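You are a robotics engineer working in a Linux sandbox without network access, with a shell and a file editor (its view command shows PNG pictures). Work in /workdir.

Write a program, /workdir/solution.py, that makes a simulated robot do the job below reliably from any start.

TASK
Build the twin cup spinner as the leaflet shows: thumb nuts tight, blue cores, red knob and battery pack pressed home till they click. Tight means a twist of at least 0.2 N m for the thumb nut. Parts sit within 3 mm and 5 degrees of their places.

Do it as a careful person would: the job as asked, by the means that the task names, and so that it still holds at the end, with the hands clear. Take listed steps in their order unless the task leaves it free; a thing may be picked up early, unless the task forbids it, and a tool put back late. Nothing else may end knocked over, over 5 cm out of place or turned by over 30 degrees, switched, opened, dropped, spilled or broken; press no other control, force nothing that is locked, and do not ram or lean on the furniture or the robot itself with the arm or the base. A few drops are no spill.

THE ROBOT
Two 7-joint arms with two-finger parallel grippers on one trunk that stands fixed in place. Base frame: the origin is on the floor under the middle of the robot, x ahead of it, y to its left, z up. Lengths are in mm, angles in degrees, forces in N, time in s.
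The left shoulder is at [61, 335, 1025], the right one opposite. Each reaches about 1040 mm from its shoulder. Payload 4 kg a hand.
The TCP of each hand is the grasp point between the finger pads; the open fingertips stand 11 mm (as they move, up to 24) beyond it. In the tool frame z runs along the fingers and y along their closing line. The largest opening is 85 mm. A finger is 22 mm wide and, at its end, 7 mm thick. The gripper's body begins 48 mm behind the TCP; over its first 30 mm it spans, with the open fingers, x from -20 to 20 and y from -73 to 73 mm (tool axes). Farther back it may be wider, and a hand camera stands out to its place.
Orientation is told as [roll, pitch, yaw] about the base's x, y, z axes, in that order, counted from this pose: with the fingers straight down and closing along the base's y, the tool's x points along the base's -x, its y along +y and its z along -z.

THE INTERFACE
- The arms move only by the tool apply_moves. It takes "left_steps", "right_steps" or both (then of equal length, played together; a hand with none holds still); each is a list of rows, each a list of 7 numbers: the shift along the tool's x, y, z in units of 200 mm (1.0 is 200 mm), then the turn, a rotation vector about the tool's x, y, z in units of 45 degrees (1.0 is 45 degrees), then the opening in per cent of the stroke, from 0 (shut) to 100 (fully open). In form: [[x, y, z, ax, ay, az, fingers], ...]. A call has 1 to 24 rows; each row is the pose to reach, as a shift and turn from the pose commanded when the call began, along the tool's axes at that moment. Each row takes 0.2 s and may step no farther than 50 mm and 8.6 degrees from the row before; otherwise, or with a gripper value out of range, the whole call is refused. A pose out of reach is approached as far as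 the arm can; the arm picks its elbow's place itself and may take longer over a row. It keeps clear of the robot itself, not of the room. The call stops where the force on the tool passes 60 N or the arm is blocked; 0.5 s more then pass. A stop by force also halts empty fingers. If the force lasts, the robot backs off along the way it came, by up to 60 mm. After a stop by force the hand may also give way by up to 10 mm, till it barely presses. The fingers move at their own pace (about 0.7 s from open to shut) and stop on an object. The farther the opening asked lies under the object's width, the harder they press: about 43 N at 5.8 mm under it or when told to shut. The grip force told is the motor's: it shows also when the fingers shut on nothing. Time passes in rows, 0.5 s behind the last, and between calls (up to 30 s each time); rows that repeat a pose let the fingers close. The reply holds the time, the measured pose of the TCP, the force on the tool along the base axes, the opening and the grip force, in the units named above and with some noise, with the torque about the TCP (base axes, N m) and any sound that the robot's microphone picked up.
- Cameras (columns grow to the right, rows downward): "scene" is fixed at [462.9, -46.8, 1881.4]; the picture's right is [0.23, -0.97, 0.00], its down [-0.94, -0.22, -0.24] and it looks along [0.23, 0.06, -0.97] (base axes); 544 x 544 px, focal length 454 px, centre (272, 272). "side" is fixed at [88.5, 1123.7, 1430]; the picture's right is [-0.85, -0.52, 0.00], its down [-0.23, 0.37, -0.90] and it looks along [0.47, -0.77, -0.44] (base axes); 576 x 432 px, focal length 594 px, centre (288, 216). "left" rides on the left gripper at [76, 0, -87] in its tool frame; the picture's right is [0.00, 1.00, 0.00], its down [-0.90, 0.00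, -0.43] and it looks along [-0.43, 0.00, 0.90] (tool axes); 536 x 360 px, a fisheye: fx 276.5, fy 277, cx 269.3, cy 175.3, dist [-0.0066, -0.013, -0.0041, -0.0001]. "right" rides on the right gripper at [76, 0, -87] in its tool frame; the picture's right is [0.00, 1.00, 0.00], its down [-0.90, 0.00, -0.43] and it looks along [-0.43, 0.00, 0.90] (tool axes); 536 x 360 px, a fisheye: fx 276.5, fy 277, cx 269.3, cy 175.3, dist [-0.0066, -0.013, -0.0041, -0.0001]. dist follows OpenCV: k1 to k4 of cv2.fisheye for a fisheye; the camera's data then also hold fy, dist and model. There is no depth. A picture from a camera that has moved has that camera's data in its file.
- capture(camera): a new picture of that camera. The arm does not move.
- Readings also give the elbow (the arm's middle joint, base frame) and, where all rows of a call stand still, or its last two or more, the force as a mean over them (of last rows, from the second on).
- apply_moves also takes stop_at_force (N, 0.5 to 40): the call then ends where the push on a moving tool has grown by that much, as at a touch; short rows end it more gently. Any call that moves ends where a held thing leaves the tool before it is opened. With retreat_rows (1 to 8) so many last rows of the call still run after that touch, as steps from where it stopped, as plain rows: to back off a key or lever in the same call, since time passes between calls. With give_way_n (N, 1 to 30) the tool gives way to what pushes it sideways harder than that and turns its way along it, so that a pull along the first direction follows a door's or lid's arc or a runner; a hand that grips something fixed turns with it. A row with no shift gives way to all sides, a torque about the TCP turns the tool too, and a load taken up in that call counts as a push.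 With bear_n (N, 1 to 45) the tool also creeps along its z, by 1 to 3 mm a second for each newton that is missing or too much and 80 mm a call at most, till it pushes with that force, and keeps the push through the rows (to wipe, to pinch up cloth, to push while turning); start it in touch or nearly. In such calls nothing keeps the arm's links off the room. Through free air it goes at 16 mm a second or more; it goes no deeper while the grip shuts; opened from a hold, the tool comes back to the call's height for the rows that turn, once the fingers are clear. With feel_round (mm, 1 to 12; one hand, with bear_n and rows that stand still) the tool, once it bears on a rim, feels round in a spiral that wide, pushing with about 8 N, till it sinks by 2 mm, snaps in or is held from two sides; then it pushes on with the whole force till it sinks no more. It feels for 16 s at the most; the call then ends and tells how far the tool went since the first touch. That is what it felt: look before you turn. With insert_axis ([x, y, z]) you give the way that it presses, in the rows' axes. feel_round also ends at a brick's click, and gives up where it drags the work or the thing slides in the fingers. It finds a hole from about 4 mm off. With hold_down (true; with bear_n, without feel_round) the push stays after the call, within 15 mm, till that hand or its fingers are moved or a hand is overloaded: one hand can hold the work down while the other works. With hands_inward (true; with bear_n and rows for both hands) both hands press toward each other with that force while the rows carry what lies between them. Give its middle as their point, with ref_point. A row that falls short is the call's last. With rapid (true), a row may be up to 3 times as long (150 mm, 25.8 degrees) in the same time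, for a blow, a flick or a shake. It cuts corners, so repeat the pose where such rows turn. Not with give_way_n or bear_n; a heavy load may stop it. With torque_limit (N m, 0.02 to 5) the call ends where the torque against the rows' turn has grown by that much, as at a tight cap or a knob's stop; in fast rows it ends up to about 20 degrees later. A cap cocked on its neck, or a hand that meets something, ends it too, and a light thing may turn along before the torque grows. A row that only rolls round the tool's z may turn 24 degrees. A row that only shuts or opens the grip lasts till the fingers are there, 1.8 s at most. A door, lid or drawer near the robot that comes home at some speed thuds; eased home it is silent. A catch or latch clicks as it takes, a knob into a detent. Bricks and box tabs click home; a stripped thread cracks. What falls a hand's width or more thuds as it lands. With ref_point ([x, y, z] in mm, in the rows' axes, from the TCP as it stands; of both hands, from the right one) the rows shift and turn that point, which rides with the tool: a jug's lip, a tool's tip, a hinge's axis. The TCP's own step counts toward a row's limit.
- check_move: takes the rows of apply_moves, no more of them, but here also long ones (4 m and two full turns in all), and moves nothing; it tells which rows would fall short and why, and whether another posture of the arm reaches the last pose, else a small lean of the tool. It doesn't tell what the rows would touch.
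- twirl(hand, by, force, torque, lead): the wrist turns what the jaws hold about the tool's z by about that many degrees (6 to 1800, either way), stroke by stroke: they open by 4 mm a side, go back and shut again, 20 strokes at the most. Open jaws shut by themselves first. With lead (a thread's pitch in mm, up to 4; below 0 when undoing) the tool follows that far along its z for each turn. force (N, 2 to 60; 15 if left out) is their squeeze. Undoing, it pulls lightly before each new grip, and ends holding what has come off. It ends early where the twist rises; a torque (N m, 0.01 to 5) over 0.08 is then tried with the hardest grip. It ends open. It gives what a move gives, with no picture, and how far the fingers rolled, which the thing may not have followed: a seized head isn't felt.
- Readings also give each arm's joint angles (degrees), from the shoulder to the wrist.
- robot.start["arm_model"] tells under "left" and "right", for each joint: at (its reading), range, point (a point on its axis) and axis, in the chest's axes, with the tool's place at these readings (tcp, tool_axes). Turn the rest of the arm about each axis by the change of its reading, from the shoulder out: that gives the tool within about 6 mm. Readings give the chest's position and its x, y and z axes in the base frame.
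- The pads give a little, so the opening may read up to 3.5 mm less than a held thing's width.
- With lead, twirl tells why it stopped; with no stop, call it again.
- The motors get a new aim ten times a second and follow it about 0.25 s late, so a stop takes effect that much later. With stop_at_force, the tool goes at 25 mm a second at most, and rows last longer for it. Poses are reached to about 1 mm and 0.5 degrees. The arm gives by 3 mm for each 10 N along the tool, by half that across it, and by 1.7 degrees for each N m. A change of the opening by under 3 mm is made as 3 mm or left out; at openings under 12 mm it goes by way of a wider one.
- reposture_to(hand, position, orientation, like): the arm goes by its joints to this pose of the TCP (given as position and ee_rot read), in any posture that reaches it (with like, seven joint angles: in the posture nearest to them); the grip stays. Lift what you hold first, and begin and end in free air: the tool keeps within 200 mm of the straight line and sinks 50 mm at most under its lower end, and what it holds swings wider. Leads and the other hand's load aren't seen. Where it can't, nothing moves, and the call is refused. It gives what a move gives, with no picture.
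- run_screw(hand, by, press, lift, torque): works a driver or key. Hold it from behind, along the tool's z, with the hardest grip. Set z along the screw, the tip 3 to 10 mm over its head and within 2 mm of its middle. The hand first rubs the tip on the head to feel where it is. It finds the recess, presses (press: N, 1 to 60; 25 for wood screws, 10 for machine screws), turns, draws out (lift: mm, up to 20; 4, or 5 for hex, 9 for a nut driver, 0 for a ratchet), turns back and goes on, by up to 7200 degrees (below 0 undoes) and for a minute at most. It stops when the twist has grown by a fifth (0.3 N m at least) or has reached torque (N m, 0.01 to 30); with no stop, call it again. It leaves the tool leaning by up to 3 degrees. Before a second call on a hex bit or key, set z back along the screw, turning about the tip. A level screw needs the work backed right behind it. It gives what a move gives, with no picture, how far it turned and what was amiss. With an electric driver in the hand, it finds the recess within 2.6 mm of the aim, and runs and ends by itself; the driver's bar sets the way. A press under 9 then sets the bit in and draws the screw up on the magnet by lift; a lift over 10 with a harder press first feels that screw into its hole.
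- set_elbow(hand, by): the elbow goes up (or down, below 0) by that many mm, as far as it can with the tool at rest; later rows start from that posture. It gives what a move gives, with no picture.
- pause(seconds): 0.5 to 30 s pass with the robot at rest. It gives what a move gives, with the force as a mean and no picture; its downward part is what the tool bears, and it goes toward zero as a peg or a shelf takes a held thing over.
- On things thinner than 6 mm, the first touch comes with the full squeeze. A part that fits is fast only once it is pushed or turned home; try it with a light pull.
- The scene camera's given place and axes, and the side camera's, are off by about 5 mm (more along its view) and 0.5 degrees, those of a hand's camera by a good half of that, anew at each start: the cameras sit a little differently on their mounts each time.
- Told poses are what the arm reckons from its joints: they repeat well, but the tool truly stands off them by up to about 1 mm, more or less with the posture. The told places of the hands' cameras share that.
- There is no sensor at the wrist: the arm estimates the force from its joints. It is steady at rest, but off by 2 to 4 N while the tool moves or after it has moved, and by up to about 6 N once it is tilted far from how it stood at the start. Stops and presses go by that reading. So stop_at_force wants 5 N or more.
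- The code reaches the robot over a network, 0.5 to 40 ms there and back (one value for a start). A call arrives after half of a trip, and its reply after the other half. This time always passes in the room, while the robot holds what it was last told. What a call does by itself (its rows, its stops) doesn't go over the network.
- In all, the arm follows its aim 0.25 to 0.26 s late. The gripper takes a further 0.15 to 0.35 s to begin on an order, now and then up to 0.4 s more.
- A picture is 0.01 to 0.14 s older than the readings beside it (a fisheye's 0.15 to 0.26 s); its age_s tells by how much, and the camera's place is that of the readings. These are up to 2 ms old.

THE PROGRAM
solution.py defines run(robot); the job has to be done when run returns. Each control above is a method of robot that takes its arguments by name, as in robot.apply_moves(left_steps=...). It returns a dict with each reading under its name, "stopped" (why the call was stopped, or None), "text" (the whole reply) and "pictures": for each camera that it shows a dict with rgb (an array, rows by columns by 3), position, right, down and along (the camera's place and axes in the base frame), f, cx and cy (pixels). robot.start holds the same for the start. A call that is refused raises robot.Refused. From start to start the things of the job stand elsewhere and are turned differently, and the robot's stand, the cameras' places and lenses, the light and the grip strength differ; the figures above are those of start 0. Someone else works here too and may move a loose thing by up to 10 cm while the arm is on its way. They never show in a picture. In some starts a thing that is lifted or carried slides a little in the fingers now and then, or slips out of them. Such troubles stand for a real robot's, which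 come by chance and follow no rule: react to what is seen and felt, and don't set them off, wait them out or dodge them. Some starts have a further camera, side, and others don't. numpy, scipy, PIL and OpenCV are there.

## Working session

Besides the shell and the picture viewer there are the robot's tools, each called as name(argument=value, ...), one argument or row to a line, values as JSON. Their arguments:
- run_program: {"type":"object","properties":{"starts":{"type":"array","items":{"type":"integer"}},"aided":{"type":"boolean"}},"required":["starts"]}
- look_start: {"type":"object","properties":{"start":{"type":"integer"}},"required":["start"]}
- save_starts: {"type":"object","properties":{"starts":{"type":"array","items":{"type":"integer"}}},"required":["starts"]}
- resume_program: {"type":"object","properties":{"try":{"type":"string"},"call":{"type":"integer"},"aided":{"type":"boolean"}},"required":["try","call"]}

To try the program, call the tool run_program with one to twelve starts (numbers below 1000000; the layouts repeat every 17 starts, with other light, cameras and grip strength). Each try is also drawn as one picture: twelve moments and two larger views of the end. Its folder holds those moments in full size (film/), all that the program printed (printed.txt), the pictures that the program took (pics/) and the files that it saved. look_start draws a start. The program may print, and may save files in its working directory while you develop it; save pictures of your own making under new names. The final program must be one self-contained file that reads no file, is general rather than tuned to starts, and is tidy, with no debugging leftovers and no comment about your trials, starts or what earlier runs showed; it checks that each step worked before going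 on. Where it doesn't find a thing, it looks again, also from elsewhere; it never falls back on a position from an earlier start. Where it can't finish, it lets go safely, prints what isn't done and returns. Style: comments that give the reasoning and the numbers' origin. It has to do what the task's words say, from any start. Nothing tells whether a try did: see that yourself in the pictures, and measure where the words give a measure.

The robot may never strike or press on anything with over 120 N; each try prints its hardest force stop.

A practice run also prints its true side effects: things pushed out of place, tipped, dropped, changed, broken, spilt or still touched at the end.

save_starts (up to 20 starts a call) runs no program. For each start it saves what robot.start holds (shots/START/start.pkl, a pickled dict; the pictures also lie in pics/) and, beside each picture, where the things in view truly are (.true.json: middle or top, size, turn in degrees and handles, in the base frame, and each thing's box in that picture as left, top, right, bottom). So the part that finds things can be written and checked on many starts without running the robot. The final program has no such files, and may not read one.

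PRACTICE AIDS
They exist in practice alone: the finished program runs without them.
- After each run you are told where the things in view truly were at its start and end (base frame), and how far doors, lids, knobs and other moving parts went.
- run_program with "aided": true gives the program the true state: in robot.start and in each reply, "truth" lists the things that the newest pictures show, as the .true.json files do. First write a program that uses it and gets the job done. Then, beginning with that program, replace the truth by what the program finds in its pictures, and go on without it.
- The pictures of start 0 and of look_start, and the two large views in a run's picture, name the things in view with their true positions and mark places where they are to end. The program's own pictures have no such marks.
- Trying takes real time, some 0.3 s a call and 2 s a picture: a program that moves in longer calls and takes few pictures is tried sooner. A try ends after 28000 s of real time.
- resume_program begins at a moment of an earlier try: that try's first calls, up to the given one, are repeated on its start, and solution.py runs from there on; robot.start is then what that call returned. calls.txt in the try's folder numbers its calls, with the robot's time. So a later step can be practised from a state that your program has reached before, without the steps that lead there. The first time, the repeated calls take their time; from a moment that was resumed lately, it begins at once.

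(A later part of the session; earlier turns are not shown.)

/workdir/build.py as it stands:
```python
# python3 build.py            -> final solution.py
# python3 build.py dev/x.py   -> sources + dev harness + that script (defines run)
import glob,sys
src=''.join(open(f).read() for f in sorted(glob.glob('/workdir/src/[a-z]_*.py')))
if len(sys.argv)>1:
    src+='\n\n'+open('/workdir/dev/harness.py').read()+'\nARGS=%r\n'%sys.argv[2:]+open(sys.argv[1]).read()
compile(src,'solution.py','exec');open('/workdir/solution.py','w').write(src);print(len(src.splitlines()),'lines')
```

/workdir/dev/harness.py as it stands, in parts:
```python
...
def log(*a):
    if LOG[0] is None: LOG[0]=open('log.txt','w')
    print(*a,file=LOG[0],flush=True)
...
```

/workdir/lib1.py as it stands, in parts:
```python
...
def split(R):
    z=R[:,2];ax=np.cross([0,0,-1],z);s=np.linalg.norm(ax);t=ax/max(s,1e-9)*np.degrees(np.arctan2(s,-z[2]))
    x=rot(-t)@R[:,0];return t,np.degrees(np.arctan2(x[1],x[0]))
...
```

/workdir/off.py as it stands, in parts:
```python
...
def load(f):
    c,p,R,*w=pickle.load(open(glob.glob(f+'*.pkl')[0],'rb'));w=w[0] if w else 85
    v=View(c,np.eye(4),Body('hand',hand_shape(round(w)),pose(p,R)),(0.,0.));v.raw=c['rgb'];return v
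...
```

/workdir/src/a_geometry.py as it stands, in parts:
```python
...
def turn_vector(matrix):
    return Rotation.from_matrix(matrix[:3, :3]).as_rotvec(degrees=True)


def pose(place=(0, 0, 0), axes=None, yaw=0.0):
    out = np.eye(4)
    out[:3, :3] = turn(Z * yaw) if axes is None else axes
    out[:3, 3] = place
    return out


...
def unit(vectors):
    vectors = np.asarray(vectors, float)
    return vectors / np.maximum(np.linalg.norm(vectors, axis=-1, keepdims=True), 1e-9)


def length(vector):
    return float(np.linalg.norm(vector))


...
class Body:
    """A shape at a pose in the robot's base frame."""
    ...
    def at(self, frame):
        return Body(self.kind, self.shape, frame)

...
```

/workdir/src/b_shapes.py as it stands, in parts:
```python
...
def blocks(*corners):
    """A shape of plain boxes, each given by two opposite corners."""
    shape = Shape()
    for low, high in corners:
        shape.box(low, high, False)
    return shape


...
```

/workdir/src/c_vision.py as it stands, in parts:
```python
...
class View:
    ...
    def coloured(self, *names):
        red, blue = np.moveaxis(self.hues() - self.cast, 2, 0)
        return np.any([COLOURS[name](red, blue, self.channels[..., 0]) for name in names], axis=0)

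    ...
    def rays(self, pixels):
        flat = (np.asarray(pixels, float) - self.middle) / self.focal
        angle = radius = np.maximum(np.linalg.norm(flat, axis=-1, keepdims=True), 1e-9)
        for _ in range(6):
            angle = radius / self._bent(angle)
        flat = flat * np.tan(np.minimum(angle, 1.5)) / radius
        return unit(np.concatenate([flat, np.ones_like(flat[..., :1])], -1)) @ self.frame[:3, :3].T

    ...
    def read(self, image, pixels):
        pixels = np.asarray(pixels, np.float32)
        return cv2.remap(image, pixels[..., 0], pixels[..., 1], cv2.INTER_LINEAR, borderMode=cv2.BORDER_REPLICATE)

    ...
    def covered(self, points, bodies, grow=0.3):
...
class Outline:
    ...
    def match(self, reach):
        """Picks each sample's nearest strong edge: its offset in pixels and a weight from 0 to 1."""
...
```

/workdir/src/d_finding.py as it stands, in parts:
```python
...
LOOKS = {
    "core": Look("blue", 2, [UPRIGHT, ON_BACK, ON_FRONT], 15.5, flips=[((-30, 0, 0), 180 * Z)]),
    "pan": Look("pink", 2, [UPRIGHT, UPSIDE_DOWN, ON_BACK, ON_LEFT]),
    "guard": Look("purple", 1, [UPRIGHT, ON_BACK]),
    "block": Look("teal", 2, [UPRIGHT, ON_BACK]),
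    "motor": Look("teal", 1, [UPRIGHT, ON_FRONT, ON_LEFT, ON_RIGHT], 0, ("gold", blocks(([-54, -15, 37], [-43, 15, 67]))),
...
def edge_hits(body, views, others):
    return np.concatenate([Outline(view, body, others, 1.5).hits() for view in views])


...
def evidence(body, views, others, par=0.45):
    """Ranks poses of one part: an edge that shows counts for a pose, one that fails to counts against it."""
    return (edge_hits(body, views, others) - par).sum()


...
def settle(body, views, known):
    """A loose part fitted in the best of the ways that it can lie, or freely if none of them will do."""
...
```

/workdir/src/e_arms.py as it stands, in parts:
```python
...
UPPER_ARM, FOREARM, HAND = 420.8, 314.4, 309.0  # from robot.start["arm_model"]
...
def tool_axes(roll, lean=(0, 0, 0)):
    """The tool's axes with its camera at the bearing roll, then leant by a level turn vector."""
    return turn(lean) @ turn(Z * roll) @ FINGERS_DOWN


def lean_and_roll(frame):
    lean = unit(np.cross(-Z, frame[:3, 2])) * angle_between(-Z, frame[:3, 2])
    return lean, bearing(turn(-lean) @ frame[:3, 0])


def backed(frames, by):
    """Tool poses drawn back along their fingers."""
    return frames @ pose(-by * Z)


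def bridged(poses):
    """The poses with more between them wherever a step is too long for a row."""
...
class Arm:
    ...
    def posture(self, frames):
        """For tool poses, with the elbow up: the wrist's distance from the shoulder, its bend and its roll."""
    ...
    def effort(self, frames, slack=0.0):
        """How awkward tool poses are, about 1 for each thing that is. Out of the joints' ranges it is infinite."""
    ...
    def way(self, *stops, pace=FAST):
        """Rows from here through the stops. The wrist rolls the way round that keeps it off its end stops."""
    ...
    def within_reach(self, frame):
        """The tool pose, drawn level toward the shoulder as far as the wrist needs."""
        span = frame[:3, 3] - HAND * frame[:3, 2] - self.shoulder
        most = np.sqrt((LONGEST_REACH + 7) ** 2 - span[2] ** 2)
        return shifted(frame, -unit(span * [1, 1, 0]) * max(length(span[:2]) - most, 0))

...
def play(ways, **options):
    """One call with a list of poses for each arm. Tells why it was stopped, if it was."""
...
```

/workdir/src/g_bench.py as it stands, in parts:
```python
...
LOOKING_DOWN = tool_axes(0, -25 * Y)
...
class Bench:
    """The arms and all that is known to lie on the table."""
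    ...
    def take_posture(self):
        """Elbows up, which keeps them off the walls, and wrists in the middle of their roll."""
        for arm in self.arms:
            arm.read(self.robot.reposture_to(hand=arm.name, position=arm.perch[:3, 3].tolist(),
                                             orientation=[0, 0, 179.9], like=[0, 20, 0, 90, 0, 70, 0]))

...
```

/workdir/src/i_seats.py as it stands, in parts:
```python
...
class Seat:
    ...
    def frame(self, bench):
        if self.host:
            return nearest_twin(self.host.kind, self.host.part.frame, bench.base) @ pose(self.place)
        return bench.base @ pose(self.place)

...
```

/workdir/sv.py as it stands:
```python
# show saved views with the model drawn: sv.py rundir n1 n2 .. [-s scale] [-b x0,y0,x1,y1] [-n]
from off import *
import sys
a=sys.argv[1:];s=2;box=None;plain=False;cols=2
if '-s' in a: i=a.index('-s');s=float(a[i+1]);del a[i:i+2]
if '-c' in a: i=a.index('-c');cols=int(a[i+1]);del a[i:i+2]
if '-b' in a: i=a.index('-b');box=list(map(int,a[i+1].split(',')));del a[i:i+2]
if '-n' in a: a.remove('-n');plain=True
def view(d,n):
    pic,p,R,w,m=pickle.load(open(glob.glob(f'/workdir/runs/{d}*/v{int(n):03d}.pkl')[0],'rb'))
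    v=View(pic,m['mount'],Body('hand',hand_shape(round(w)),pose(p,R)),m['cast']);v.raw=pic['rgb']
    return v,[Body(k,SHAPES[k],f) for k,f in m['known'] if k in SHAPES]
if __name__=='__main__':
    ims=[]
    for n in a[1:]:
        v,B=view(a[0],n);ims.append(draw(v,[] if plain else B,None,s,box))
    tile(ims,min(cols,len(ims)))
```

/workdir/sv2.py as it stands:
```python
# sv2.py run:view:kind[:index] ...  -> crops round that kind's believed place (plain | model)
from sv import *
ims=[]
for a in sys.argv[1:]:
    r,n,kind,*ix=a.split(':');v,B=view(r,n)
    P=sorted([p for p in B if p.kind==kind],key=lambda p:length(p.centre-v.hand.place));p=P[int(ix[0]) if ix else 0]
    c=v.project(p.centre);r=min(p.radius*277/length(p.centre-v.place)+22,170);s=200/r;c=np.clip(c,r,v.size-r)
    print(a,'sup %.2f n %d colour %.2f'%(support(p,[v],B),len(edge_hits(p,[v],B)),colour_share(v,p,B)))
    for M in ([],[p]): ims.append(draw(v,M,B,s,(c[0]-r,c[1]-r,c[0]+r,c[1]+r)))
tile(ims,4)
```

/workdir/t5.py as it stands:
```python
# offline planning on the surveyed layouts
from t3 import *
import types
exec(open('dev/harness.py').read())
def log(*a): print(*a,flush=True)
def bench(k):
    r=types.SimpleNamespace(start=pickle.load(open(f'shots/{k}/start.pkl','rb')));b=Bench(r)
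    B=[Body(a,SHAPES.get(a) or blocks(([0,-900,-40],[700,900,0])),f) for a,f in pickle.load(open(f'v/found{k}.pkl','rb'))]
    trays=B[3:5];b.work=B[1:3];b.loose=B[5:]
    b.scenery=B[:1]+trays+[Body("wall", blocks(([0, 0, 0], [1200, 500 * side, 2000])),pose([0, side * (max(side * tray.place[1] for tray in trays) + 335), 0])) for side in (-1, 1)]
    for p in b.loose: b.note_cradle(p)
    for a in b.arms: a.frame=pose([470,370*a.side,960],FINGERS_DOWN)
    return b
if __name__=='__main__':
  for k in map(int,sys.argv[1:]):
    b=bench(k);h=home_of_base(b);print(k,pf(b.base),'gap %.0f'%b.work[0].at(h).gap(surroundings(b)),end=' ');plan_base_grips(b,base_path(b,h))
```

```bash
cd /workdir && export OMP_NUM_THREADS=1; cat > t21.py <<'E'
from t5 import *
b=bench(7);st=b.robot.start
for j in st['arm_model']['right']['joints'] if 'joints' in st['arm_model']['right'] else st['arm_model']['right']: print(j)
print([ (k,v) for k,v in st['arm_model']['right'].items() if k!='joints'])
a=b.right
def fr(p,e): return pose(p,Rotation.from_euler('xyz',e,degrees=True).as_matrix()@np.diag([-1.,1,-1]))
g=fr([686,-175,901],[-23.9,47.1,-152.9]);print(lean_and_roll(g),a.posture(g),g[:3,3]-309*g[:3,2])
a.frame=pose([535,-370,935],LOOKING_DOWN)
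for f in a.way(g): print(np.round(a.posture(f)),(f[:3,3]-309*f[:3,2]).round())
print([ (w.kind,w.place) for w in b.scenery if w.kind=='wall'])
E
python3 t21.py; grep -B6 "STATE stock797" runs/034_start24/log.txt | cut -c1-150 | head -3;  grep -E "#79[0-9] " runs/034_start24/log.txt | cut -c1-150; ls runs/034_start24/pics | tail -3; cat runs/034_start24/pics/$(ls runs/034_start24/pics | grep json | tail -1) | head -c 600
```

```text
at
range
point
axis
slides
tcp
tool_axes
[('at', [-26.08, 31.56, -62.69, 85.9, 28.29, 79.64, 141.59]), ('range', [[-175.0, 175.0], [-126.0, 126.0], [-175.0, 175.0], [2.0, 145.0], [-175.0, 175.0], [-117.0, 117.0], [-175.0, 175.0]]), ('point', [[60.0, -330.0, -128.4], [57.6, -334.8, 0.0], [153.7, -389.0, 179.3], [249.6, -432.6, 361.5], [407.8, -301.1, 327.2], [489.6, -236.6, 308.3], [489.8, -236.5, 140.8]]), ('axis', [[0.0, 0.0, 1.0], [0.4397, 0.8982, 0.0], [-0.4701, 0.2301, -0.8521], [-0.4782, 0.745, 0.4651], [-0.7735, -0.6081, 0.1786], [-0.6182, 0.786, -0.0014], [-0.0019, 0.0003, 1.0]]), ('slides', [False, False, False, False, False, False, False]), ('tcp', [490.1, -236.6, -1.2]), ('tool_axes', [[-1.0, 0.004, -0.0019], [0.004, 1.0, -0.0003], [0.0019, -0.0003, -1.0]])]
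(array([ 43.81, -27.09,   0.  ]), 37.64071457244098) (array(504.32), np.float64(45.782765098793874), np.float64(103.52729992187844)) [ 558.8  -380.72 1093.31]
[407.  23.  28.] [ 422. -374. 1209.]
[420.  25.  43.] [ 440. -378. 1200.]
[432.  28.  56.] [ 459. -381. 1188.]
[445.  31.  68.] [ 478. -384. 1174.]
[459.  34.  79.] [ 498. -385. 1157.]
[473.  38.  88.] [ 518. -385. 1138.]
[488.  42.  96.] [ 538. -384. 1117.]
[504.  46. 104.] [ 559. -381. 1093.]
[('wall', array([   0.  , -570.89,    0.  ])), ('wall', array([  0.  , 746.27,   0.  ]))]
measure battery left 1.76 [-0.39  0.36 -0.  ] [ 0.03 -0.06 -0.04] 0.26/87
survey 4s base [598.6   73.45 755.3 ] y-89.2 t0.1 
   guard [ 827.94 -419.93  740.86] y-90.0 t0.2 
  #790 t1763 5 r  684.9 -19.7 935.4 | 0.0 25.3 -179.9 F 2.5 -0.3 -1.5 w 85.1 
  #792 t1764 5 r  534.9 -20.2 935.7 | -0.2 24.8 180.0 F 3.2 -1.9 0.0 w 85.1 
  #794 t1766 5 r  534.4 -195.1 935.1 | -0.2 24.7 180.0 F 2.8 0.1 -0.3 w 85.1 
  #796 t1767 5 r  534.8 -369.8 935.9 | 0.1 25.2 179.9 F 2.7 0.7 -0.2 w 85.1 
  #798 t1796 9 r  686.0 -175.3 901.0 | -23.9 47.1 -152.9 F 2.8 0.7 0.5 w 85.1 
  #799 t1797 2 r  686.7 -173.1 901.6 | -23.8 47.5 -152.7 F 2.0 -0.4 1.8 w 85.1 
985_left.png
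992_left.json
992_left.png
{"position": [707.5, -114.3, 1012.3], "right": [-1.0, -0.0013, -0.0023], "down": [-0.0002, 0.9133, -0.4072], "along": [0.0025, -0.4072, -0.9133], "f": 276.5, "cx": 269.3, "cy": 175.3, "fy": 277.0, "dist": [-0.0066, -0.013, -0.0041, -0.0001], "model": "fisheye", "age_s": 0.239}
```

```bash
cd /workdir && cat > dev/elbow.py <<'E'
def run(robot):
    b=Bench(robot);b.take_posture();a=b.left;rng=np.random.default_rng(1);rec=[]
    def note(tag):
        r=a.reply;rec.append((tag,r['time'],a.frame.copy(),r['left_joint angles'],r['left_elbow'],r['text']))
    note('start')
    for n in range(40):
        while True:
            az=rng.uniform(0,2*np.pi);lean=rng.choice([0,10,25,45,50,50])*np.array([np.cos(az),np.sin(az),0])
            g=pose([rng.uniform(520,800),rng.uniform(-100,450),940],tool_axes(rng.uniform(-180,180),lean))
            if np.isfinite(a.effort(g)): break
        poses=[a.within_reach(f) for f in a.way(g)];poses=bridged([a.frame]+poses+poses[-1:])[1:]
        step=3 if n%2 else 24
        for i in range(0,len(poses),step):
            rec.append(('rows',poses[i:i+step]));play({a:poses[i:i+step]});note('move')
        if n%4==3:
            try: a.read(robot.set_elbow(hand='left',by=150));note('elbow')
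            except robot.Refused as e: print(e)
    pickle.dump((robot.start['arm_model'],rec),open('rec.pkl','wb'))
E
python3 build.py dev/elbow.py -
```

```text
2472 lines
```

run_program(
  starts=[24],
)

```text
start 24: the program ran to its end; ended at 247 s after 155 calls; force stops 0; side effects: none; picture: runs/035_start24/film.png
truly, at the start (base frame, mm): spinner base middle [706.0, 86.0, 790.0], turned -154.0 degrees; pink drip pan middle [640.0, 467.0, 757.0], turned -83.0 degrees; bearing block middle [763.0, -130.0, 778.0], turned -90.0 degrees; clamp bar middle [763.0, -230.0, 762.0], turned -90.0 degrees; white arbor middle [801.0, 421.0, 771.0], turned -106.0 degrees; yellow gear middle [628.0, -137.0, 796.0], turned 93.0 degrees; pink drip pan middle [655.0, 338.0, 757.0], turned -83.0 degrees; bearing block middle [763.0, -180.0, 778.0], turned -90.0 degrees; clamp bar middle [763.0, -277.0, 762.0], turned -90.0 degrees; white arbor middle [856.0, 427.0, 771.0], turned -106.0 degrees; yellow gear middle [628.0, -202.0, 796.0], turned 93.0 degrees; spinner motor middle [604.0, -369.0, 791.0], turned 124.0 degrees; gear guard middle [765.0, -335.0, 801.0], turned -90.0 degrees; blue cup core middle [720.0, 472.0, 792.0], turned 118.0 degrees; blue cup core middle [734.0, 353.0, 792.0], turned 117.0 degrees; thumb nut middle [572.0, 485.0, 755.0], turned -83.0 degrees
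truly, at the end (base frame, mm): spinner base middle [706.0, 86.0, 790.0], turned -154.0 degrees; pink drip pan middle [640.0, 467.0, 757.0], turned -83.0 degrees; bearing block middle [763.0, -130.0, 778.0], turned -90.0 degrees; clamp bar middle [763.0, -230.0, 762.0], turned -90.0 degrees; white arbor middle [801.0, 421.0, 771.0], turned -106.0 degrees; yellow gear middle [628.0, -137.0, 796.0], turned 93.0 degrees; pink drip pan middle [655.0, 338.0, 757.0], turned -83.0 degrees; bearing block middle [763.0, -180.0, 778.0], turned -90.0 degrees; clamp bar middle [763.0, -277.0, 762.0], turned -90.0 degrees; white arbor middle [856.0, 427.0, 771.0], turned -106.0 degrees; yellow gear middle [628.0, -202.0, 796.0], turned 93.0 degrees; spinner motor middle [604.0, -369.0, 791.0], turned 124.0 degrees; gear guard middle [765.0, -335.0, 801.0], turned -90.0 degrees; blue cup core middle [720.0, 472.0, 792.0], turned 118.0 degrees; blue cup core middle [734.0, 353.0, 792.0], turned 117.0 degrees; thumb nut middle [572.0, 485.0, 755.0], turned -83.0 degrees
```

```bash
cd /workdir && export OMP_NUM_THREADS=1; cat > t22.py <<'E'
from t5 import *
b=bench(7);a=b.left
model,rec=pickle.load(open('runs/035_start24/rec.pkl','rb'))
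def swivel(f,e):
    w=f[:3,3]-HAND*f[:3,2]-a.shoulder;u=unit(w);up=unit(Z-u*u[2]);side=np.cross(up,u);e=np.array(e)-a.shoulder
    return np.degrees(np.arctan2(e@side,e@up))
if __name__=='__main__':
  out=[];last=0
  for r in rec:
    if r[0]=='rows': n=len(r[1]);continue
    tag,t,f,J,e,text=r;p=a.posture(f)
    out.append('%s%s dt%.1f sw%4.0f ey%4.0f b%3.0f j5 %4.0f j7 %4.0f'%(tag[0],n if tag=='move' else '',t-last,swivel(f,e),e[1],p[1],J[4],J[6]));last=t
  for i in range(0,len(out),4): print(' | '.join(o.ljust(46) for o in out[i:i+4]))
  print([r[5] for r in rec if r[0]=='elbow'][1][-400:])
E
python3 t22.py
```

```text
s dt8.0 sw   0 ey 348 b 98 j5   -0 j7   11     | m12 dt10.2 sw  12 ey 547 b 89 j5  -33 j7  109  | m3 dt1.2 sw   9 ey 509 b 85 j5  -38 j7   85    | m3 dt1.2 sw   7 ey 473 b 80 j5  -43 j7   61   
m3 dt1.1 sw   4 ey 435 b 77 j5  -48 j7   35    | m3 dt1.1 sw   2 ey 397 b 74 j5  -51 j7   10    | m3 dt1.1 sw  -1 ey 357 b 72 j5  -56 j7  -17    | m3 dt1.1 sw  -3 ey 320 b 70 j5  -59 j7  -44   
m3 dt1.1 sw  -6 ey 283 b 69 j5  -61 j7  -74    | m3 dt1.1 sw  -8 ey 252 b 69 j5  -63 j7 -104    | m1 dt0.8 sw  -8 ey 250 b 68 j5  -62 j7 -104    | m23 dt5.1 sw -19 ey 132 b 38 j5  -16 j7  -70  
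m3 dt1.1 sw -24 ey  91 b 43 j5   -6 j7  -62    | m3 dt1.1 sw -29 ey  55 b 49 j5    3 j7  -52    | m3 dt1.2 sw -33 ey  33 b 56 j5   12 j7  -41    | m1 dt0.7 sw -34 ey  31 b 56 j5   12 j7  -42   
e dt1.4 sw -20 ey  57 b 56 j5   29 j7  -49     | m11 dt2.7 sw -17 ey 256 b 68 j5    4 j7  -60   | m3 dt1.2 sw -14 ey 229 b 56 j5   12 j7  -50    | m3 dt1.1 sw -12 ey 210 b 49 j5   21 j7  -42   
m3 dt1.1 sw -11 ey 189 b 46 j5   32 j7  -37    | m3 dt1.1 sw -12 ey 161 b 46 j5   44 j7  -35    | m3 dt1.1 sw -12 ey 136 b 49 j5   55 j7  -31    | m3 dt1.1 sw -11 ey 120 b 53 j5   59 j7  -26   
m10 dt2.5 sw   6 ey 342 b 69 j5   -5 j7   40   | m3 dt1.1 sw   6 ey 321 b 53 j5    6 j7   46    | m3 dt1.2 sw   4 ey 294 b 39 j5   22 j7   46    | m3 dt1.1 sw  -2 ey 245 b 32 j5   48 j7   34   
m3 dt1.1 sw  -7 ey 195 b 36 j5   69 j7   21    | e dt0.8 sw  -7 ey 195 b 36 j5   69 j7   21     | m8 dt2.3 sw  19 ey 156 b 88 j5   16 j7   45    | m3 dt1.1 sw  16 ey 184 b 84 j5   11 j7   26   
m3 dt1.1 sw  13 ey 205 b 82 j5    6 j7    9    | m3 dt1.1 sw  10 ey 222 b 81 j5    0 j7   -8    | m3 dt1.3 sw   7 ey 241 b 80 j5   -5 j7  -24    | m3 dt1.1 sw   4 ey 255 b 81 j5  -10 j7  -40   
m3 dt1.3 sw   1 ey 268 b 83 j5  -16 j7  -57    | m3 dt1.1 sw  -2 ey 282 b 84 j5  -21 j7  -74    | m3 dt1.1 sw  -5 ey 294 b 88 j5  -25 j7  -92    | m3 dt1.1 sw  -8 ey 309 b 91 j5  -29 j7 -110   
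m2 dt0.9 sw  -9 ey 314 b 93 j5  -30 j7 -116    | m24 dt5.3 sw  14 ey 251 b 76 j5   12 j7   28   | m2 dt0.9 sw  15 ey 248 b 76 j5   14 j7   34    | m3 dt1.9 sw  11 ey 293 b 70 j5    7 j7   21   
m3 dt1.3 sw   8 ey 329 b 68 j5    1 j7   11    | m3 dt1.3 sw   5 ey 358 b 68 j5   -5 j7    0    | m2 dt0.9 sw   4 ey 369 b 68 j5   -7 j7   -2    | e dt0.8 sw   4 ey 369 b 68 j5   -7 j7   -2    
m11 dt3.5 sw -10 ey  61 b 71 j5   41 j7  -20   | m3 dt1.8 sw  -5 ey 143 b 42 j5   38 j7  -24    | m3 dt1.3 sw   5 ey 250 b 14 j5   30 j7  -14    | m3 dt1.4 sw  29 ey 412 b 24 j5   29 j7    1   
m1 dt0.7 sw  29 ey 413 b 24 j5   29 j7    1    | m14 dt4.0 sw  20 ey 331 b 86 j5   59 j7   50   | m3 dt1.2 sw  20 ey 319 b 86 j5   52 j7   29    | m3 dt1.2 sw  19 ey 309 b 86 j5   45 j7    7   
m3 dt1.1 sw  20 ey 303 b 85 j5   40 j7  -15    | m3 dt1.2 sw  19 ey 295 b 84 j5   33 j7  -37    | m3 dt1.1 sw  17 ey 287 b 81 j5   25 j7  -59    | m3 dt1.1 sw  16 ey 281 b 79 j5   20 j7  -80   
m3 dt1.5 sw  15 ey 276 b 74 j5   12 j7 -102    | m3 dt1.1 sw  14 ey 270 b 73 j5    6 j7 -115    | e dt1.3 sw   4 ey 247 b 73 j5   -4 j7 -110     | m9 dt2.4 sw  14 ey 365 b 81 j5    4 j7  -39   
m3 dt1.2 sw  21 ey 418 b 73 j5  -10 j7  -34    | m3 dt1.2 sw  31 ey 477 b 69 j5  -23 j7  -24    | m1 dt0.7 sw  31 ey 476 b 69 j5  -23 j7  -24    | m24 dt5.4 sw  33 ey 349 b 68 j5   40 j7   80  
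m3 dt1.1 sw  25 ey 305 b 42 j5   50 j7   53    | m3 dt1.4 sw   3 ey 180 b 28 j5   72 j7    9    | m2 dt1.1 sw  -1 ey 138 b 31 j5   90 j7  -16    | e dt0.9 sw  -1 ey 139 b 31 j5   90 j7  -16    
m9 dt2.9 sw  39 ey 291 b 76 j5   36 j7   98    | m3 dt1.1 sw  33 ey 329 b 73 j5   31 j7   80    | m3 dt1.1 sw  29 ey 360 b 71 j5   28 j7   65    | m3 dt1.1 sw  25 ey 384 b 69 j5   23 j7   51   
m3 dt1.1 sw  20 ey 400 b 70 j5   19 j7   37    | m3 dt1.1 sw  16 ey 415 b 70 j5   15 j7   24    | m1 dt0.7 sw  16 ey 415 b 70 j5   15 j7   24    | m9 dt3.1 sw   4 ey 271 b 73 j5   56 j7   18   
m3 dt1.9 sw   5 ey 257 b 67 j5   48 j7   -5    | m3 dt1.2 sw   7 ey 251 b 60 j5   41 j7  -28    | m3 dt1.4 sw   6 ey 240 b 51 j5   34 j7  -51    | m3 dt1.1 sw   4 ey 223 b 40 j5   30 j7  -76   
m1 dt0.7 sw   4 ey 224 b 40 j5   30 j7  -75    | e dt0.8 sw   4 ey 224 b 40 j5   30 j7  -75     | m5 dt1.6 sw  11 ey 260 b 80 j5    9 j7  -50    | m3 dt1.3 sw  16 ey 279 b 74 j5    8 j7  -30   
m3 dt1.2 sw  22 ey 303 b 66 j5    8 j7   -9    | m3 dt1.8 sw  28 ey 323 b 59 j5    9 j7   12    | m1 dt0.7 sw  28 ey 324 b 59 j5    9 j7   12    | m21 dt4.8 sw  -5 ey 260 b 69 j5   -6 j7 -118  
m3 dt1.1 sw  -2 ey 283 b 68 j5   -3 j7  -95    | m3 dt1.1 sw   2 ey 306 b 67 j5   -1 j7  -73    | m3 dt1.1 sw   7 ey 334 b 66 j5    3 j7  -51    | m3 dt1.2 sw  10 ey 359 b 65 j5    5 j7  -28   
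m3 dt1.1 sw  14 ey 381 b 64 j5    8 j7   -6    | m3 dt1.2 sw  18 ey 406 b 63 j5   10 j7   16    | m3 dt1.1 sw  22 ey 431 b 63 j5   13 j7   39    | m3 dt1.1 sw  27 ey 460 b 63 j5   18 j7   60   
m2 dt0.9 sw  29 ey 469 b 63 j5   18 j7   67    | e dt1.8 sw   9 ey 391 b 63 j5   -3 j7   84     | m11 dt3.6 sw -10 ey 116 b 84 j5   -1 j7  -27   | m3 dt1.1 sw  -7 ey 139 b 77 j5    5 j7   -5   
m3 dt1.9 sw  -6 ey 158 b 71 j5   10 j7   17    | m3 dt1.1 sw  -3 ey 181 b 65 j5   17 j7   38    | m3 dt1.1 sw  -1 ey 205 b 58 j5   24 j7   58    | m3 dt1.1 sw   1 ey 227 b 52 j5   32 j7   76   
m3 dt1.1 sw   2 ey 248 b 46 j5   40 j7   94    | m3 dt1.1 sw   4 ey 269 b 41 j5   48 j7  113    | m3 dt1.3 sw   4 ey 286 b 35 j5   57 j7  129    | m3 dt1.1 sw   4 ey 300 b 31 j5   67 j7  145   
m1 dt0.7 sw   4 ey 302 b 31 j5   67 j7  145    | m24 dt5.5 sw  -4 ey 234 b 66 j5   -3 j7   12   | m2 dt0.9 sw  -5 ey 230 b 68 j5   -6 j7    6    | m3 dt1.1 sw  -7 ey 248 b 56 j5   -9 j7   -8   
m3 dt1.1 sw  -8 ey 269 b 45 j5  -16 j7  -16    | m3 dt1.2 sw  -8 ey 289 b 35 j5  -25 j7  -24    | m3 dt1.1 sw  -7 ey 313 b 27 j5  -41 j7  -23    | m3 dt1.1 sw  -5 ey 350 b 24 j5  -62 j7  -18   
m3 dt1.1 sw  -4 ey 383 b 28 j5  -79 j7  -16    | m2 dt0.9 sw  -4 ey 393 b 30 j5  -83 j7  -17    | e dt0.8 sw  -4 ey 393 b 30 j5  -83 j7  -17     | m24 dt5.4 sw -28 ey 140 b 45 j5   -4 j7  -38  
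m21 dt4.7 sw -29 ey  43 b 97 j5   16 j7   10   | m3 dt1.1 sw -29 ey  58 b 88 j5   13 j7    2    | m3 dt1.1 sw -27 ey  79 b 79 j5    9 j7   -5    | m3 dt1.2 sw -25 ey 101 b 69 j5    6 j7  -11   
m3 dt1.1 sw -23 ey 125 b 60 j5    2 j7  -16    | m3 dt1.2 sw -21 ey 151 b 50 j5   -4 j7  -18    | m3 dt1.1 sw -18 ey 181 b 40 j5  -11 j7  -19    | m3 dt1.2 sw -14 ey 212 b 30 j5  -20 j7  -17   
m3 dt1.2 sw  -8 ey 252 b 21 j5  -34 j7   -8    | m3 dt1.1 sw  -4 ey 288 b 19 j5  -54 j7    6    | m3 dt1.2 sw   0 ey 321 b 23 j5  -80 j7   26    | m3 dt1.1 sw   0 ey 334 b 33 j5  -94 j7   37   
m2 dt0.9 sw   0 ey 340 b 37 j5  -98 j7   39    | m24 dt5.3 sw  -9 ey 197 b 32 j5    0 j7  102   | m10 dt2.5 sw  -4 ey 167 b 53 j5   22 j7  150   | m3 dt1.1 sw  -4 ey 214 b 58 j5   11 j7  152   
m3 dt1.2 sw  -6 ey 245 b 67 j5    5 j7  150    | m1 dt0.7 sw  -6 ey 245 b 68 j5    5 j7  151    | e dt0.8 sw  -6 ey 245 b 68 j5    5 j7  151     | m18 dt4.1 sw -26 ey 128 b 68 j5  -26 j7   28  
m3 dt1.3 sw -21 ey 153 b 62 j5  -32 j7   24    | m1 dt0.7 sw -22 ey 152 b 62 j5  -32 j7   24    | m22 dt4.9 sw -49 ey 200 b 86 j5  -56 j7 -122   | m3 dt1.1 sw -39 ey 211 b 73 j5  -54 j7  -90   
m3 dt1.1 sw -32 ey 238 b 65 j5  -55 j7  -59    | m3 dt1.3 sw -26 ey 271 b 60 j5  -59 j7  -28    | m3 dt1.1 sw -20 ey 313 b 60 j5  -63 j7    6    | m3 dt1.3 sw -16 ey 352 b 62 j5  -67 j7   37   
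m2 dt0.9 sw -16 ey 362 b 63 j5  -68 j7   48    | e dt1.2 sw  -9 ey 389 b 63 j5  -65 j7   46    
ow 1
right_position: [439.8, -400.0, 1174.6]
right_ee_rot: [0.0, -0.1, -180.0]
right_wrist_force: [1.0, 0.3, 0.1]
right_wrist_torque: [-0.17, 0.27, 0.06]
right_gripper_width: 85.1
right_grasp_force: 0.0
right_joint angles: [-9.9, 10.4, 1.0, 71.3, -0.2, 98.5, 10.9]
right_elbow: [134.0, -347.9, 1438.9]
chest position: [0.1, 0.0, 1024.7]
chest axes: [[1.0, 0.0, 0.0], [0.0, 1.0, 0.0], [0.0, 0.0, 1.0]]
```

```bash
cd /workdir && export OMP_NUM_THREADS=1; cat > t23.py <<'E'
from t22 import *
R=[];prev=None
for r in rec:
    if r[0]=='rows': rows=r[1];continue
    if r[0]=='move':
        P=np.array([prev[2]]+list(rows));w=backed(P,HAND)[:,:3,3];bend=a.posture(P)[1][1:]
        tn=np.array([length(turn_vector(inverse(p)@q)) for p,q in zip(P,P[1:])])
        al=((0.4*np.linalg.norm(np.diff(w,axis=0),axis=1)+tn)*np.maximum(1,45/bend)).sum()
        R.append((abs(r[4][1]-prev[4][1])/max(al,5),al,len(rows),bend.min()))
    prev=r
R=np.array(sorted(R));print(R[-8:],np.median(R[:,0]))
E
python3 t23.py; grep -n "view\|^review battery\|^load battery" runs/034_start24/log.txt | sed -n '/review battery/,$p' | awk '/review|load/{print p, $0} {p=$2" "$3" "$4}' | cut -c1-170 | tail -22
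```

```text
[[  1.06  47.26   3.    33.47]
 [  1.07 287.3   11.    51.33]
 [  1.1   53.56   3.    69.12]
 [  1.1  113.66   3.    27.54]
 [  1.1   74.2    3.    41.97]
 [  1.11 248.    11.    61.35]
 [  1.11  37.76   2.    30.87]
 [  1.13  47.09   3.    72.05]] 0.5225593593477943
view 200 left 1488:review battery [ 541.31 -271.77  763.55] y30.0 t90.0 moved [-0.23  0.1   0.05] [-0.11  0.   -0.  ] 0.84/104 0.1s
view 201 left 1496:load battery moved (tool axes) [-0.48  0.04 -0.05] [-0.17 -0.87  0.19] 0.86/102 0.1s
view 202 right 1507:review battery [ 709.94 -146.03  748.04] y179.9 t0.0 moved [-0.93  1.61 -0.11] [-0.17 -0.27  0.02] 0.77/128 0.1s
view 203 right 1510:review battery [ 710.02 -146.09  747.87] y179.9 t0.0 moved [-0.08  0.05 -0.17] [-0.   -0.    0.04] 0.78/128 0.0s
view 228 right 1683:review battery [ 722.6  -126.04  769.23] y134.1 t90.2 moved [ 0.53 -1.15  0.24] [-0.13  0.45  0.34] 0.82/140 0.2s
view 241 right 1779:review battery [ 725.51 -126.95  764.02] y-132.9 t90.0 moved [ 4.69  3.18 -1.08] [ 2.78  0.45 15.6 ] 0.65/128 0.1s
view 242 right 1798:TROUBLE in review the battery is not where it was seen
in review the 1800:--- SETBACK the battery is not where it was seen @ build fit_part fetch fetch take review doubt
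view 255 left 1922:review battery [ 695.55 -154.2   768.58] y136.1 t90.3 moved [0.93 0.18 0.27] [-0.26 -0.16  0.1 ] 0.71/121 0.1s
view 256 left 1926:review battery [ 694.77 -154.4   768.56] y136.2 t90.4 moved [ 0.13  0.39 -0.69] [0.1  0.06 0.93] 0.68/124 0.0s
view 257 left 1940:load battery moved (tool axes) [ 0.11 -0.15  0.09] [ 0.11  0.28 -0.16] 0.61/73 0.1s
view 258 left 1967:review battery [745.43 -85.9  762.09] y-88.8 t70.7 moved [ 1.21 -1.85  6.62] [-19.52   0.21   5.58] 0.71/168 0.2s
view 259 left 1972:review battery [750.55 -84.42 763.64] y-92.1 t90.0 moved [-1.21  3.29 -4.29] [19.22 -2.33 -6.06] 0.75/121 0.4s
view 260 left 1987:review battery [749.97 -83.24 763.56] y-88.5 t90.0 moved [-1.16 -0.09  0.62] [-0.    3.56 -0.  ] 0.69/121 0.6s
view 261 left 1991:review battery [750.83 -83.53 763.21] y-90.2 t90.0 moved [ 0.31 -0.35 -0.85] [-0.   -1.69 -0.  ] 0.75/99 0.0s
view 262 left 2005:load battery moved (tool axes) [0.43 0.02 2.47] [0.01 2.79 0.01] 0.83/60 0.1s
view 263 right 2022:review battery [ 709.37 -144.22  748.1 ] y-0.2 t0.0 moved [ 1.27 -0.18  0.02] [0.19 0.01 0.15] 0.70/128 0.0s
view 264 right 2026:review battery [ 708.78 -144.05  747.97] y-0.4 t0.0 moved [-0.6   0.16 -0.13] [ 0.    0.   -0.28] 0.76/128 0.0s
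view 265 right 2041:load battery moved (tool axes) [ 0.29 -0.07  0.26] [-0.09 -0.    0.06] 0.64/90 0.1s
view 266 right 2047:load battery moved (tool axes) [ 0.01 -0.05 -0.01] [ 0.02 -0.07  0.01] 0.67/90 0.1s
view 267 right 2055:load battery moved (tool axes) [ 0.04 -0.08  0.03] [ 0.02  0.13 -0.04] 0.53/53 0.1s
view 282 left 2163:load battery moved (tool axes) [-0.3   0.39 -0.27] [-0.09  0.05  0.05] 0.46/73 0.1s
```

```bash
cd /workdir && export OMP_NUM_THREADS=1; python3 sv2.py 034_start24:203:battery 034_start24:228:battery 034_start24:241:battery 034_start24:256:battery 034_start24:261:battery 034_start24:264:battery
```

```text
034_start24:203:battery sup 0.77 n 128 colour 0.67
034_start24:228:battery sup 0.65 n 146 colour 0.85
034_start24:241:battery sup 0.73 n 146 colour 0.83
034_start24:256:battery sup 0.48 n 119 colour 0.95
034_start24:261:battery sup 0.46 n 76 colour 0.97
034_start24:264:battery sup 0.65 n 128 colour 0.66
```

View /workdir/v/a.png

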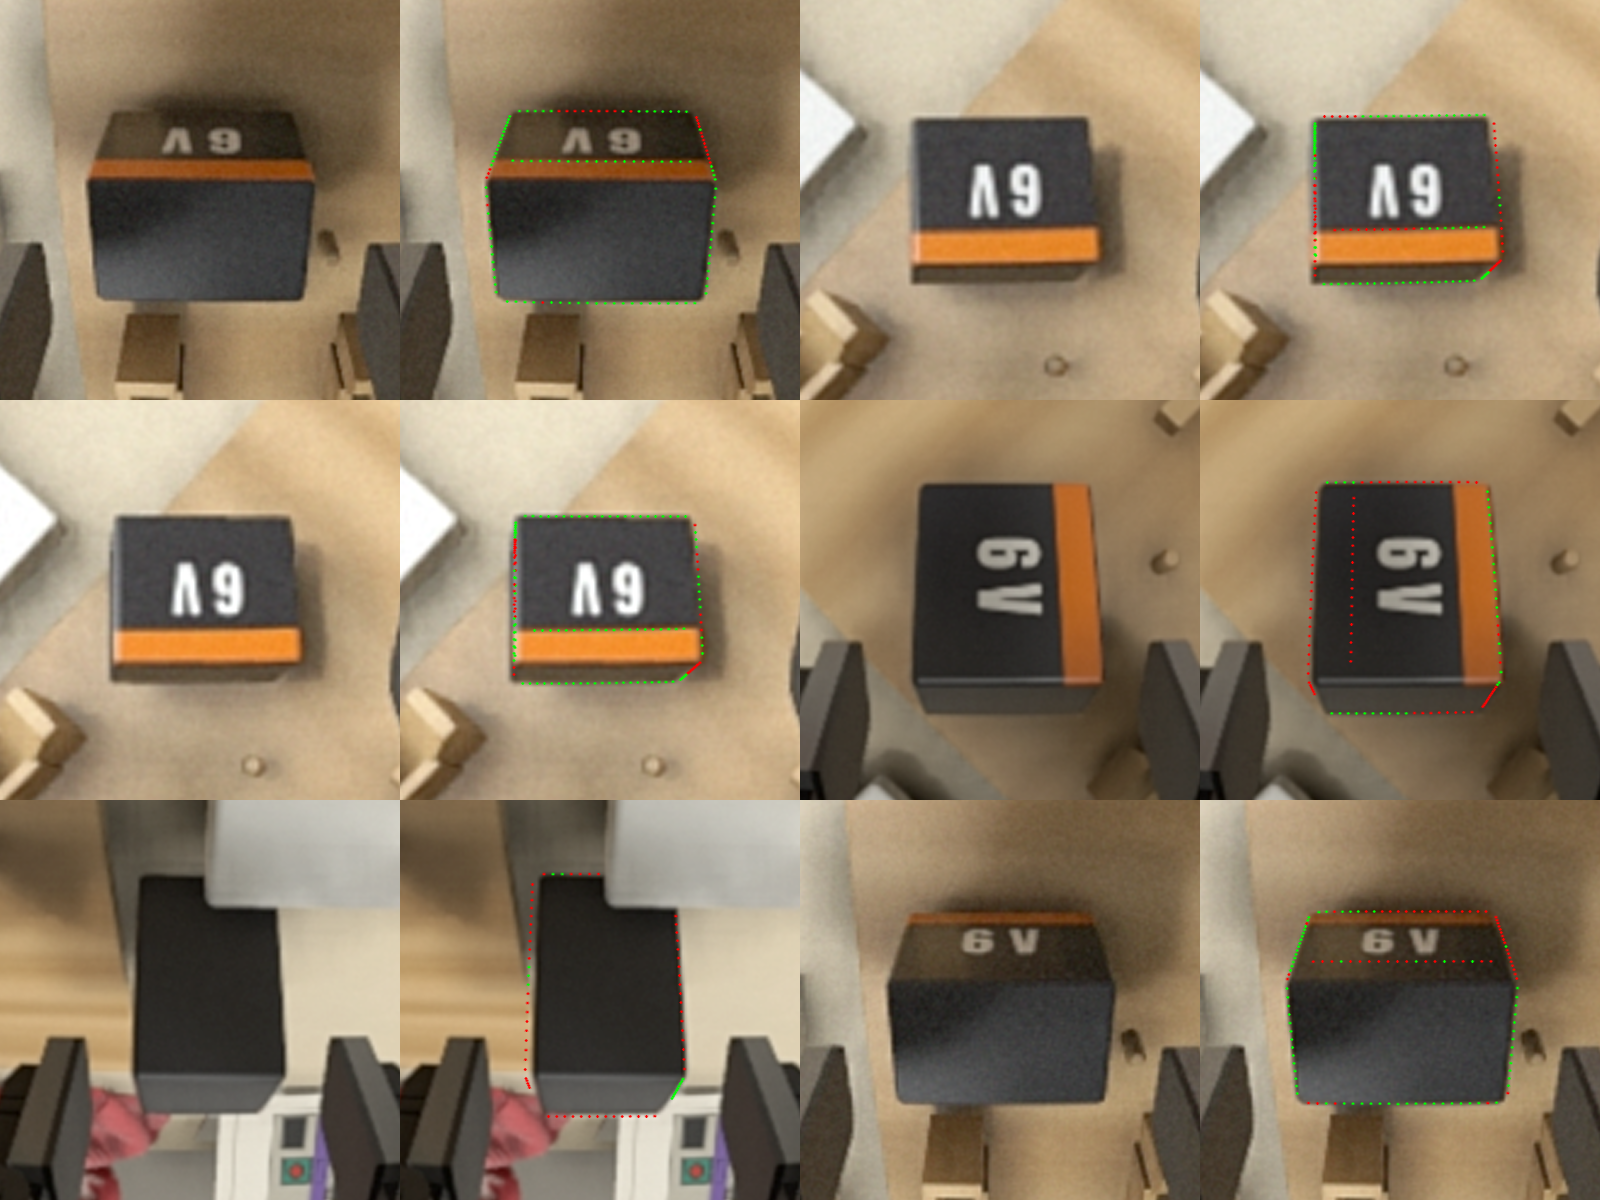

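```bash
cd /workdir && export OMP_NUM_THREADS=1; cat > t24.py <<'E'
# flips in close views
from sv import *
import re,collections
R=collections.defaultdict(list)
for d in sys.argv[1:]:
    L=open(glob.glob(f'runs/{d}*/log.txt')[0]).read().split('\n');seen=set()
    for i,l in enumerate(L):
        m=re.match(r'review (\w+) \[(.*?)\]',l);w=re.match(r'  view (\d+)',L[i-1])
        if m and w and LOOKS[m[1]].flips:
            v,B=view(d,w[1]);c=np.array(m[2].split(),float);p=min([p for p in B if p.kind==m[1]],key=lambda p:length(p.place-c))
            B=[b for b in B if b is not p]+[Body('table',blocks(([0,-900,-40],[700,900,0])),pose([498,0,740]))]
            if len(edge_hits(p,[v],B))<25: continue
            es=[evidence(settle(p.at(p.frame@f),[v],B),[v],B) for f in [np.eye(4)]+LOOKS[p.kind].flips[:1]]
            R[p.kind].append((round(es[1]-es[0]),round(es[0]),d[-2:]+':'+w[1]))
for k,r in R.items(): print(k,len(r),sorted(r)[::-1][:12])
E
(python3 t24.py 034_start24 033_start19 032_start22 034_start25 > /tmp/a.txt & python3 t24.py 034_start26 033_start21 033_start23 032_start18 > /tmp/b.txt; wait); cat /tmp/a.txt /tmp/b.txt
```

```text
arbor 16 [(-19, 62, '24:65'), (-23, 48, '24:59'), (-25, 65, '22:44'), (-25, 53, '22:45'), (-27, 53, '19:45'), (-28, 74, '22:51'), (-30, 83, '22:50'), (-30, 71, '25:75'), (-30, 67, '25:68'), (-30, 54, '25:69'), (-31, 82, '24:64'), (-31, 69, '19:44')]
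nut 31 [(-5, 21, '22:139'), (-6, 17, '22:183'), (-8, 44, '19:97'), (-8, 26, '24:144'), (-8, 16, '22:148'), (-9, 40, '24:141'), (-9, 27, '19:81'), (-11, 43, '24:139'), (-11, 31, '19:90'), (-11, 27, '22:140'), (-12, 46, '24:138'), (-12, 27, '22:155')]
gear 16 [(-15, 17, '19:112'), (-19, 26, '24:155'), (-19, 24, '24:169'), (-21, 23, '19:106'), (-25, 28, '24:154'), (-25, 16, '24:174'), (-26, 39, '19:111'), (-26, 29, '24:178'), (-26, 23, '22:200'), (-28, 37, '24:168'), (-28, 35, '24:177'), (-29, 49, '22:191')]
core 12 [(-31, 49, '24:192'), (-33, 68, '22:214'), (-38, 67, '19:118'), (-38, 64, '19:126'), (-41, 71, '22:206'), (-43, 70, '24:184'), (-46, 73, '24:183'), (-48, 81, '22:213'), (-49, 79, '19:125'), (-51, 74, '24:191'), (-54, 85, '22:205'), (-56, 77, '19:117')]
battery 26 [(14, 31, '24:241'), (12, 46, '24:264'), (11, 37, '24:228'), (5, 40, '24:256'), (5, 37, '24:263'), (-1, 55, '24:261'), (-2, 32, '24:260'), (-6, 47, '24:202'), (-7, 58, '22:225'), (-8, 56, '22:227'), (-10, 58, '22:228'), (-11, 56, '19:139')]
motor 4 [(-38, 80, '19:146'), (-38, 68, '22:234'), (-43, 57, '22:233'), (-50, 85, '19:145')]
knob 4 [(-7, 28, '22:254'), (-12, 24, '19:153'), (-23, 30, '19:154'), (-32, 33, '22:255')]
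arbor 18 [(-26, 71, '23:44'), (-27, 61, '26:65'), (-28, 73, '26:59'), (-28, 54, '23:45'), (-29, 58, '26:45'), (-29, 58, '21:57'), (-29, 57, '18:41'), (-30, 77, '21:63'), (-30, 76, '23:50'), (-31, 76, '23:51'), (-31, 73, '21:56'), (-32, 84, '21:62')]
nut 34 [(-2, 29, '26:118'), (-2, 29, '18:147'), (-8, 45, '21:111'), (-8, 43, '26:125'), (-9, 36, '26:117'), (-10, 35, '23:103'), (-11, 31, '21:85'), (-11, 28, '21:101'), (-11, 23, '23:93'), (-12, 39, '26:126'), (-12, 37, '23:104'), (-12, 31, '18:146')]
gear 16 [(-14, 12, '18:169'), (-15, 18, '26:136'), (-15, 13, '21:124'), (-16, 17, '26:142'), (-22, 17, '23:120'), (-23, 33, '21:130'), (-23, 21, '23:114'), (-23, 20, '18:163'), (-24, 35, '21:123'), (-28, 35, '18:162'), (-28, 34, '18:168'), (-29, 24, '23:119')]
core 16 [(-24, 41, '26:156'), (-33, 62, '23:134'), (-36, 68, '23:126'), (-37, 72, '26:148'), (-40, 66, '26:147'), (-42, 69, '18:183'), (-43, 75, '23:133'), (-44, 72, '18:175'), (-45, 74, '21:144'), (-45, 72, '21:136'), (-49, 79, '26:155'), (-50, 83, '23:125')]
battery 14 [(7, 25, '26:164'), (0, 22, '23:144'), (-5, 29, '23:146'), (-8, 20, '23:145'), (-9, 55, '26:166'), (-10, 58, '18:191'), (-10, 44, '23:142'), (-11, 62, '21:152'), (-11, 59, '26:167'), (-11, 59, '21:151'), (-15, 52, '26:168'), (-18, 52, '18:192')]
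motor 10 [(-29, 67, '26:188'), (-36, 66, '26:187'), (-37, 76, '26:174'), (-39, 54, '23:151'), (-40, 80, '21:158'), (-40, 78, '18:198'), (-40, 63, '23:152'), (-41, 76, '26:173'), (-46, 83, '18:197'), (-47, 80, '21:157')]
knob 8 [(-5, 9, '23:159'), (-6, 23, '18:203'), (-7, 21, '21:165'), (-17, 35, '26:193'), (-18, 29, '23:160'), (-19, 33, '26:194'), (-24, 31, '18:204'), (-26, 30, '21:166')]
```

```bash
cd /workdir && export OMP_NUM_THREADS=1; sed -n '/^COLOURS/,/^}/p;/def coloured/,/^$/p;/def covered/,/^$/p' src/c_vision.py; cat > t25.py <<'E'
from sv import *
import re,collections
def marked(view, part):
    colour, shape = LOOKS[part.kind].mark
    pixels = np.argwhere(view.coloured(colour))[:, ::-1]
    return view.covered(view.place + 1000 * view.rays(pixels), [Body("mark", shape, part.frame)]).sum()
for d in sys.argv[1:]:
    L=open(glob.glob(f'runs/{d}*/log.txt')[0]).read().split('\n');out=[]
    for i,l in enumerate(L):
        m=re.match(r'review (battery) \[(.*?)\]',l);w=re.match(r'  view (\d+)',L[i-1])
        if m and w:
            v,B=view(d,w[1]);c=np.array(m[2].split(),float);p=min([p for p in B if p.kind==m[1]],key=lambda p:length(p.place-c))
            out.append('%s: %d/%d'%(w[1],marked(v,p),marked(v,p.at(p.frame@LOOKS['battery'].flips[0]))))
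    print(d,*out,sep='  ')
E
python3 t25.py 034_start24 033_start19 032_start22 034_start26 033_start21 033_start23 032_start18
```

```text
COLOURS = {
    "blue": lambda r, b, light: (r < -0.15) & (b > 0.22),
    "teal": lambda r, b, light: (r < -0.22) & (b < 0.12),
    "purple": lambda r, b, light: (b > 0.24) & (r > -0.12) & (b > r + 0.02),
    "pink": lambda r, b, light: (r > 0.16) & (b > 0.3 * r - 0.1) & (b < 0.8 * r) & (b > 0),
    "red": lambda r, b, light: (r > 0.42) & (b < 0.08 * r) & (b > -0.55 * r),
    "orange": lambda r, b, light: (r > 0.42) & (b < -0.7 * r) & (b > -1.9 * r) & (light > 70),
    "gold": lambda r, b, light: (r > -0.07) & (b < -0.22 - 1.65 * r) & (light > 30) | (light > 215) & (b < -4 * r - 0.1),
    "black": lambda r, b, light: (light < 88) & (np.abs(r) < 0.17) & (np.abs(b) < 0.17),
    "white": lambda r, b, light: (light > 105) & (np.abs(r) < 0.12) & (np.abs(b - r * 0.3) < 0.105) | (light > 246),
    "grey": lambda r, b, light: (np.abs(r) < 0.12) & (np.abs(b - r * 0.3) < 0.105),
    "wood": lambda r, b, light: (r > 0.17) & (r < 0.45) & (b < -0.22) & (b > -0.22 - 1.65 * r),
    "table": lambda r, b, light: (light > 70) & (np.abs(r - 0.08) < 0.08) & (np.abs(b + 0.17) < 0.07),
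}
    def coloured(self, *names):
        red, blue = np.moveaxis(self.hues() - self.cast, 2, 0)
        return np.any([COLOURS[name](red, blue, self.channels[..., 0]) for name in names], axis=0)

    def covered(self, points, bodies, grow=0.3):
        hidden = np.zeros(len(points), bool)
        rays = unit(points - self.place)
        for body in bodies:
            toward = body.centre - self.place
            near = np.linalg.norm(np.cross(rays, toward), axis=1) < body.radius + 2
            if near.any():
                back = inverse(body.frame)
                hidden[near] |= body.shape.hides(carry(back, self.place), carry(back, points[near]), grow)
        return hidden

034_start24  199: 653/0  200: 1469/0  202: 131/0  203: 202/0  228: 443/0  241: 455/0  255: 0/617  256: 0/1254  258: 0/0  259: 0/0  260: 0/0  261: 0/0  263: 0/20  264: 0/6
033_start19  133: 610/0  134: 772/0  136: 552/0  137: 1442/0  139: 334/0  140: 784/0
032_start22  221: 531/10  222: 145/71  224: 518/322  225: 60/0  227: 204/0  228: 682/0
034_start26  163: 377/210  164: 0/0  166: 0/117  167: 278/0  168: 396/0
033_start21  151: 4/0  152: 3/0
033_start23  141: 692/474  142: 472/0  144: 0/0  145: 0/0  146: 0/0
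032_start18  191: 10/0  192: 8/0
```

```bash
cd /workdir && export OMP_NUM_THREADS=1; python3 sv2.py 034_start26:164:battery 034_start26:166:battery; grep -A1 -E "view 16[3-8] " runs/034_start26/log.txt | grep -v "^--\|view" | cut -c1-170; python3 - <<'E'
import cv2
a=cv2.imread('/workdir/v/a.png');cv2.imwrite('/workdir/v/a.png',cv2.resize(a,None,fx=.7,fy=.7))
E
```

```text
034_start26:164:battery sup 0.63 n 72 colour 0.89
034_start26:166:battery sup 0.41 n 128 colour 0.86
load battery moved (tool axes) [4.21 0.03 6.33] [-0.02 10.51  0.04] 0.86/98 0.1s
```

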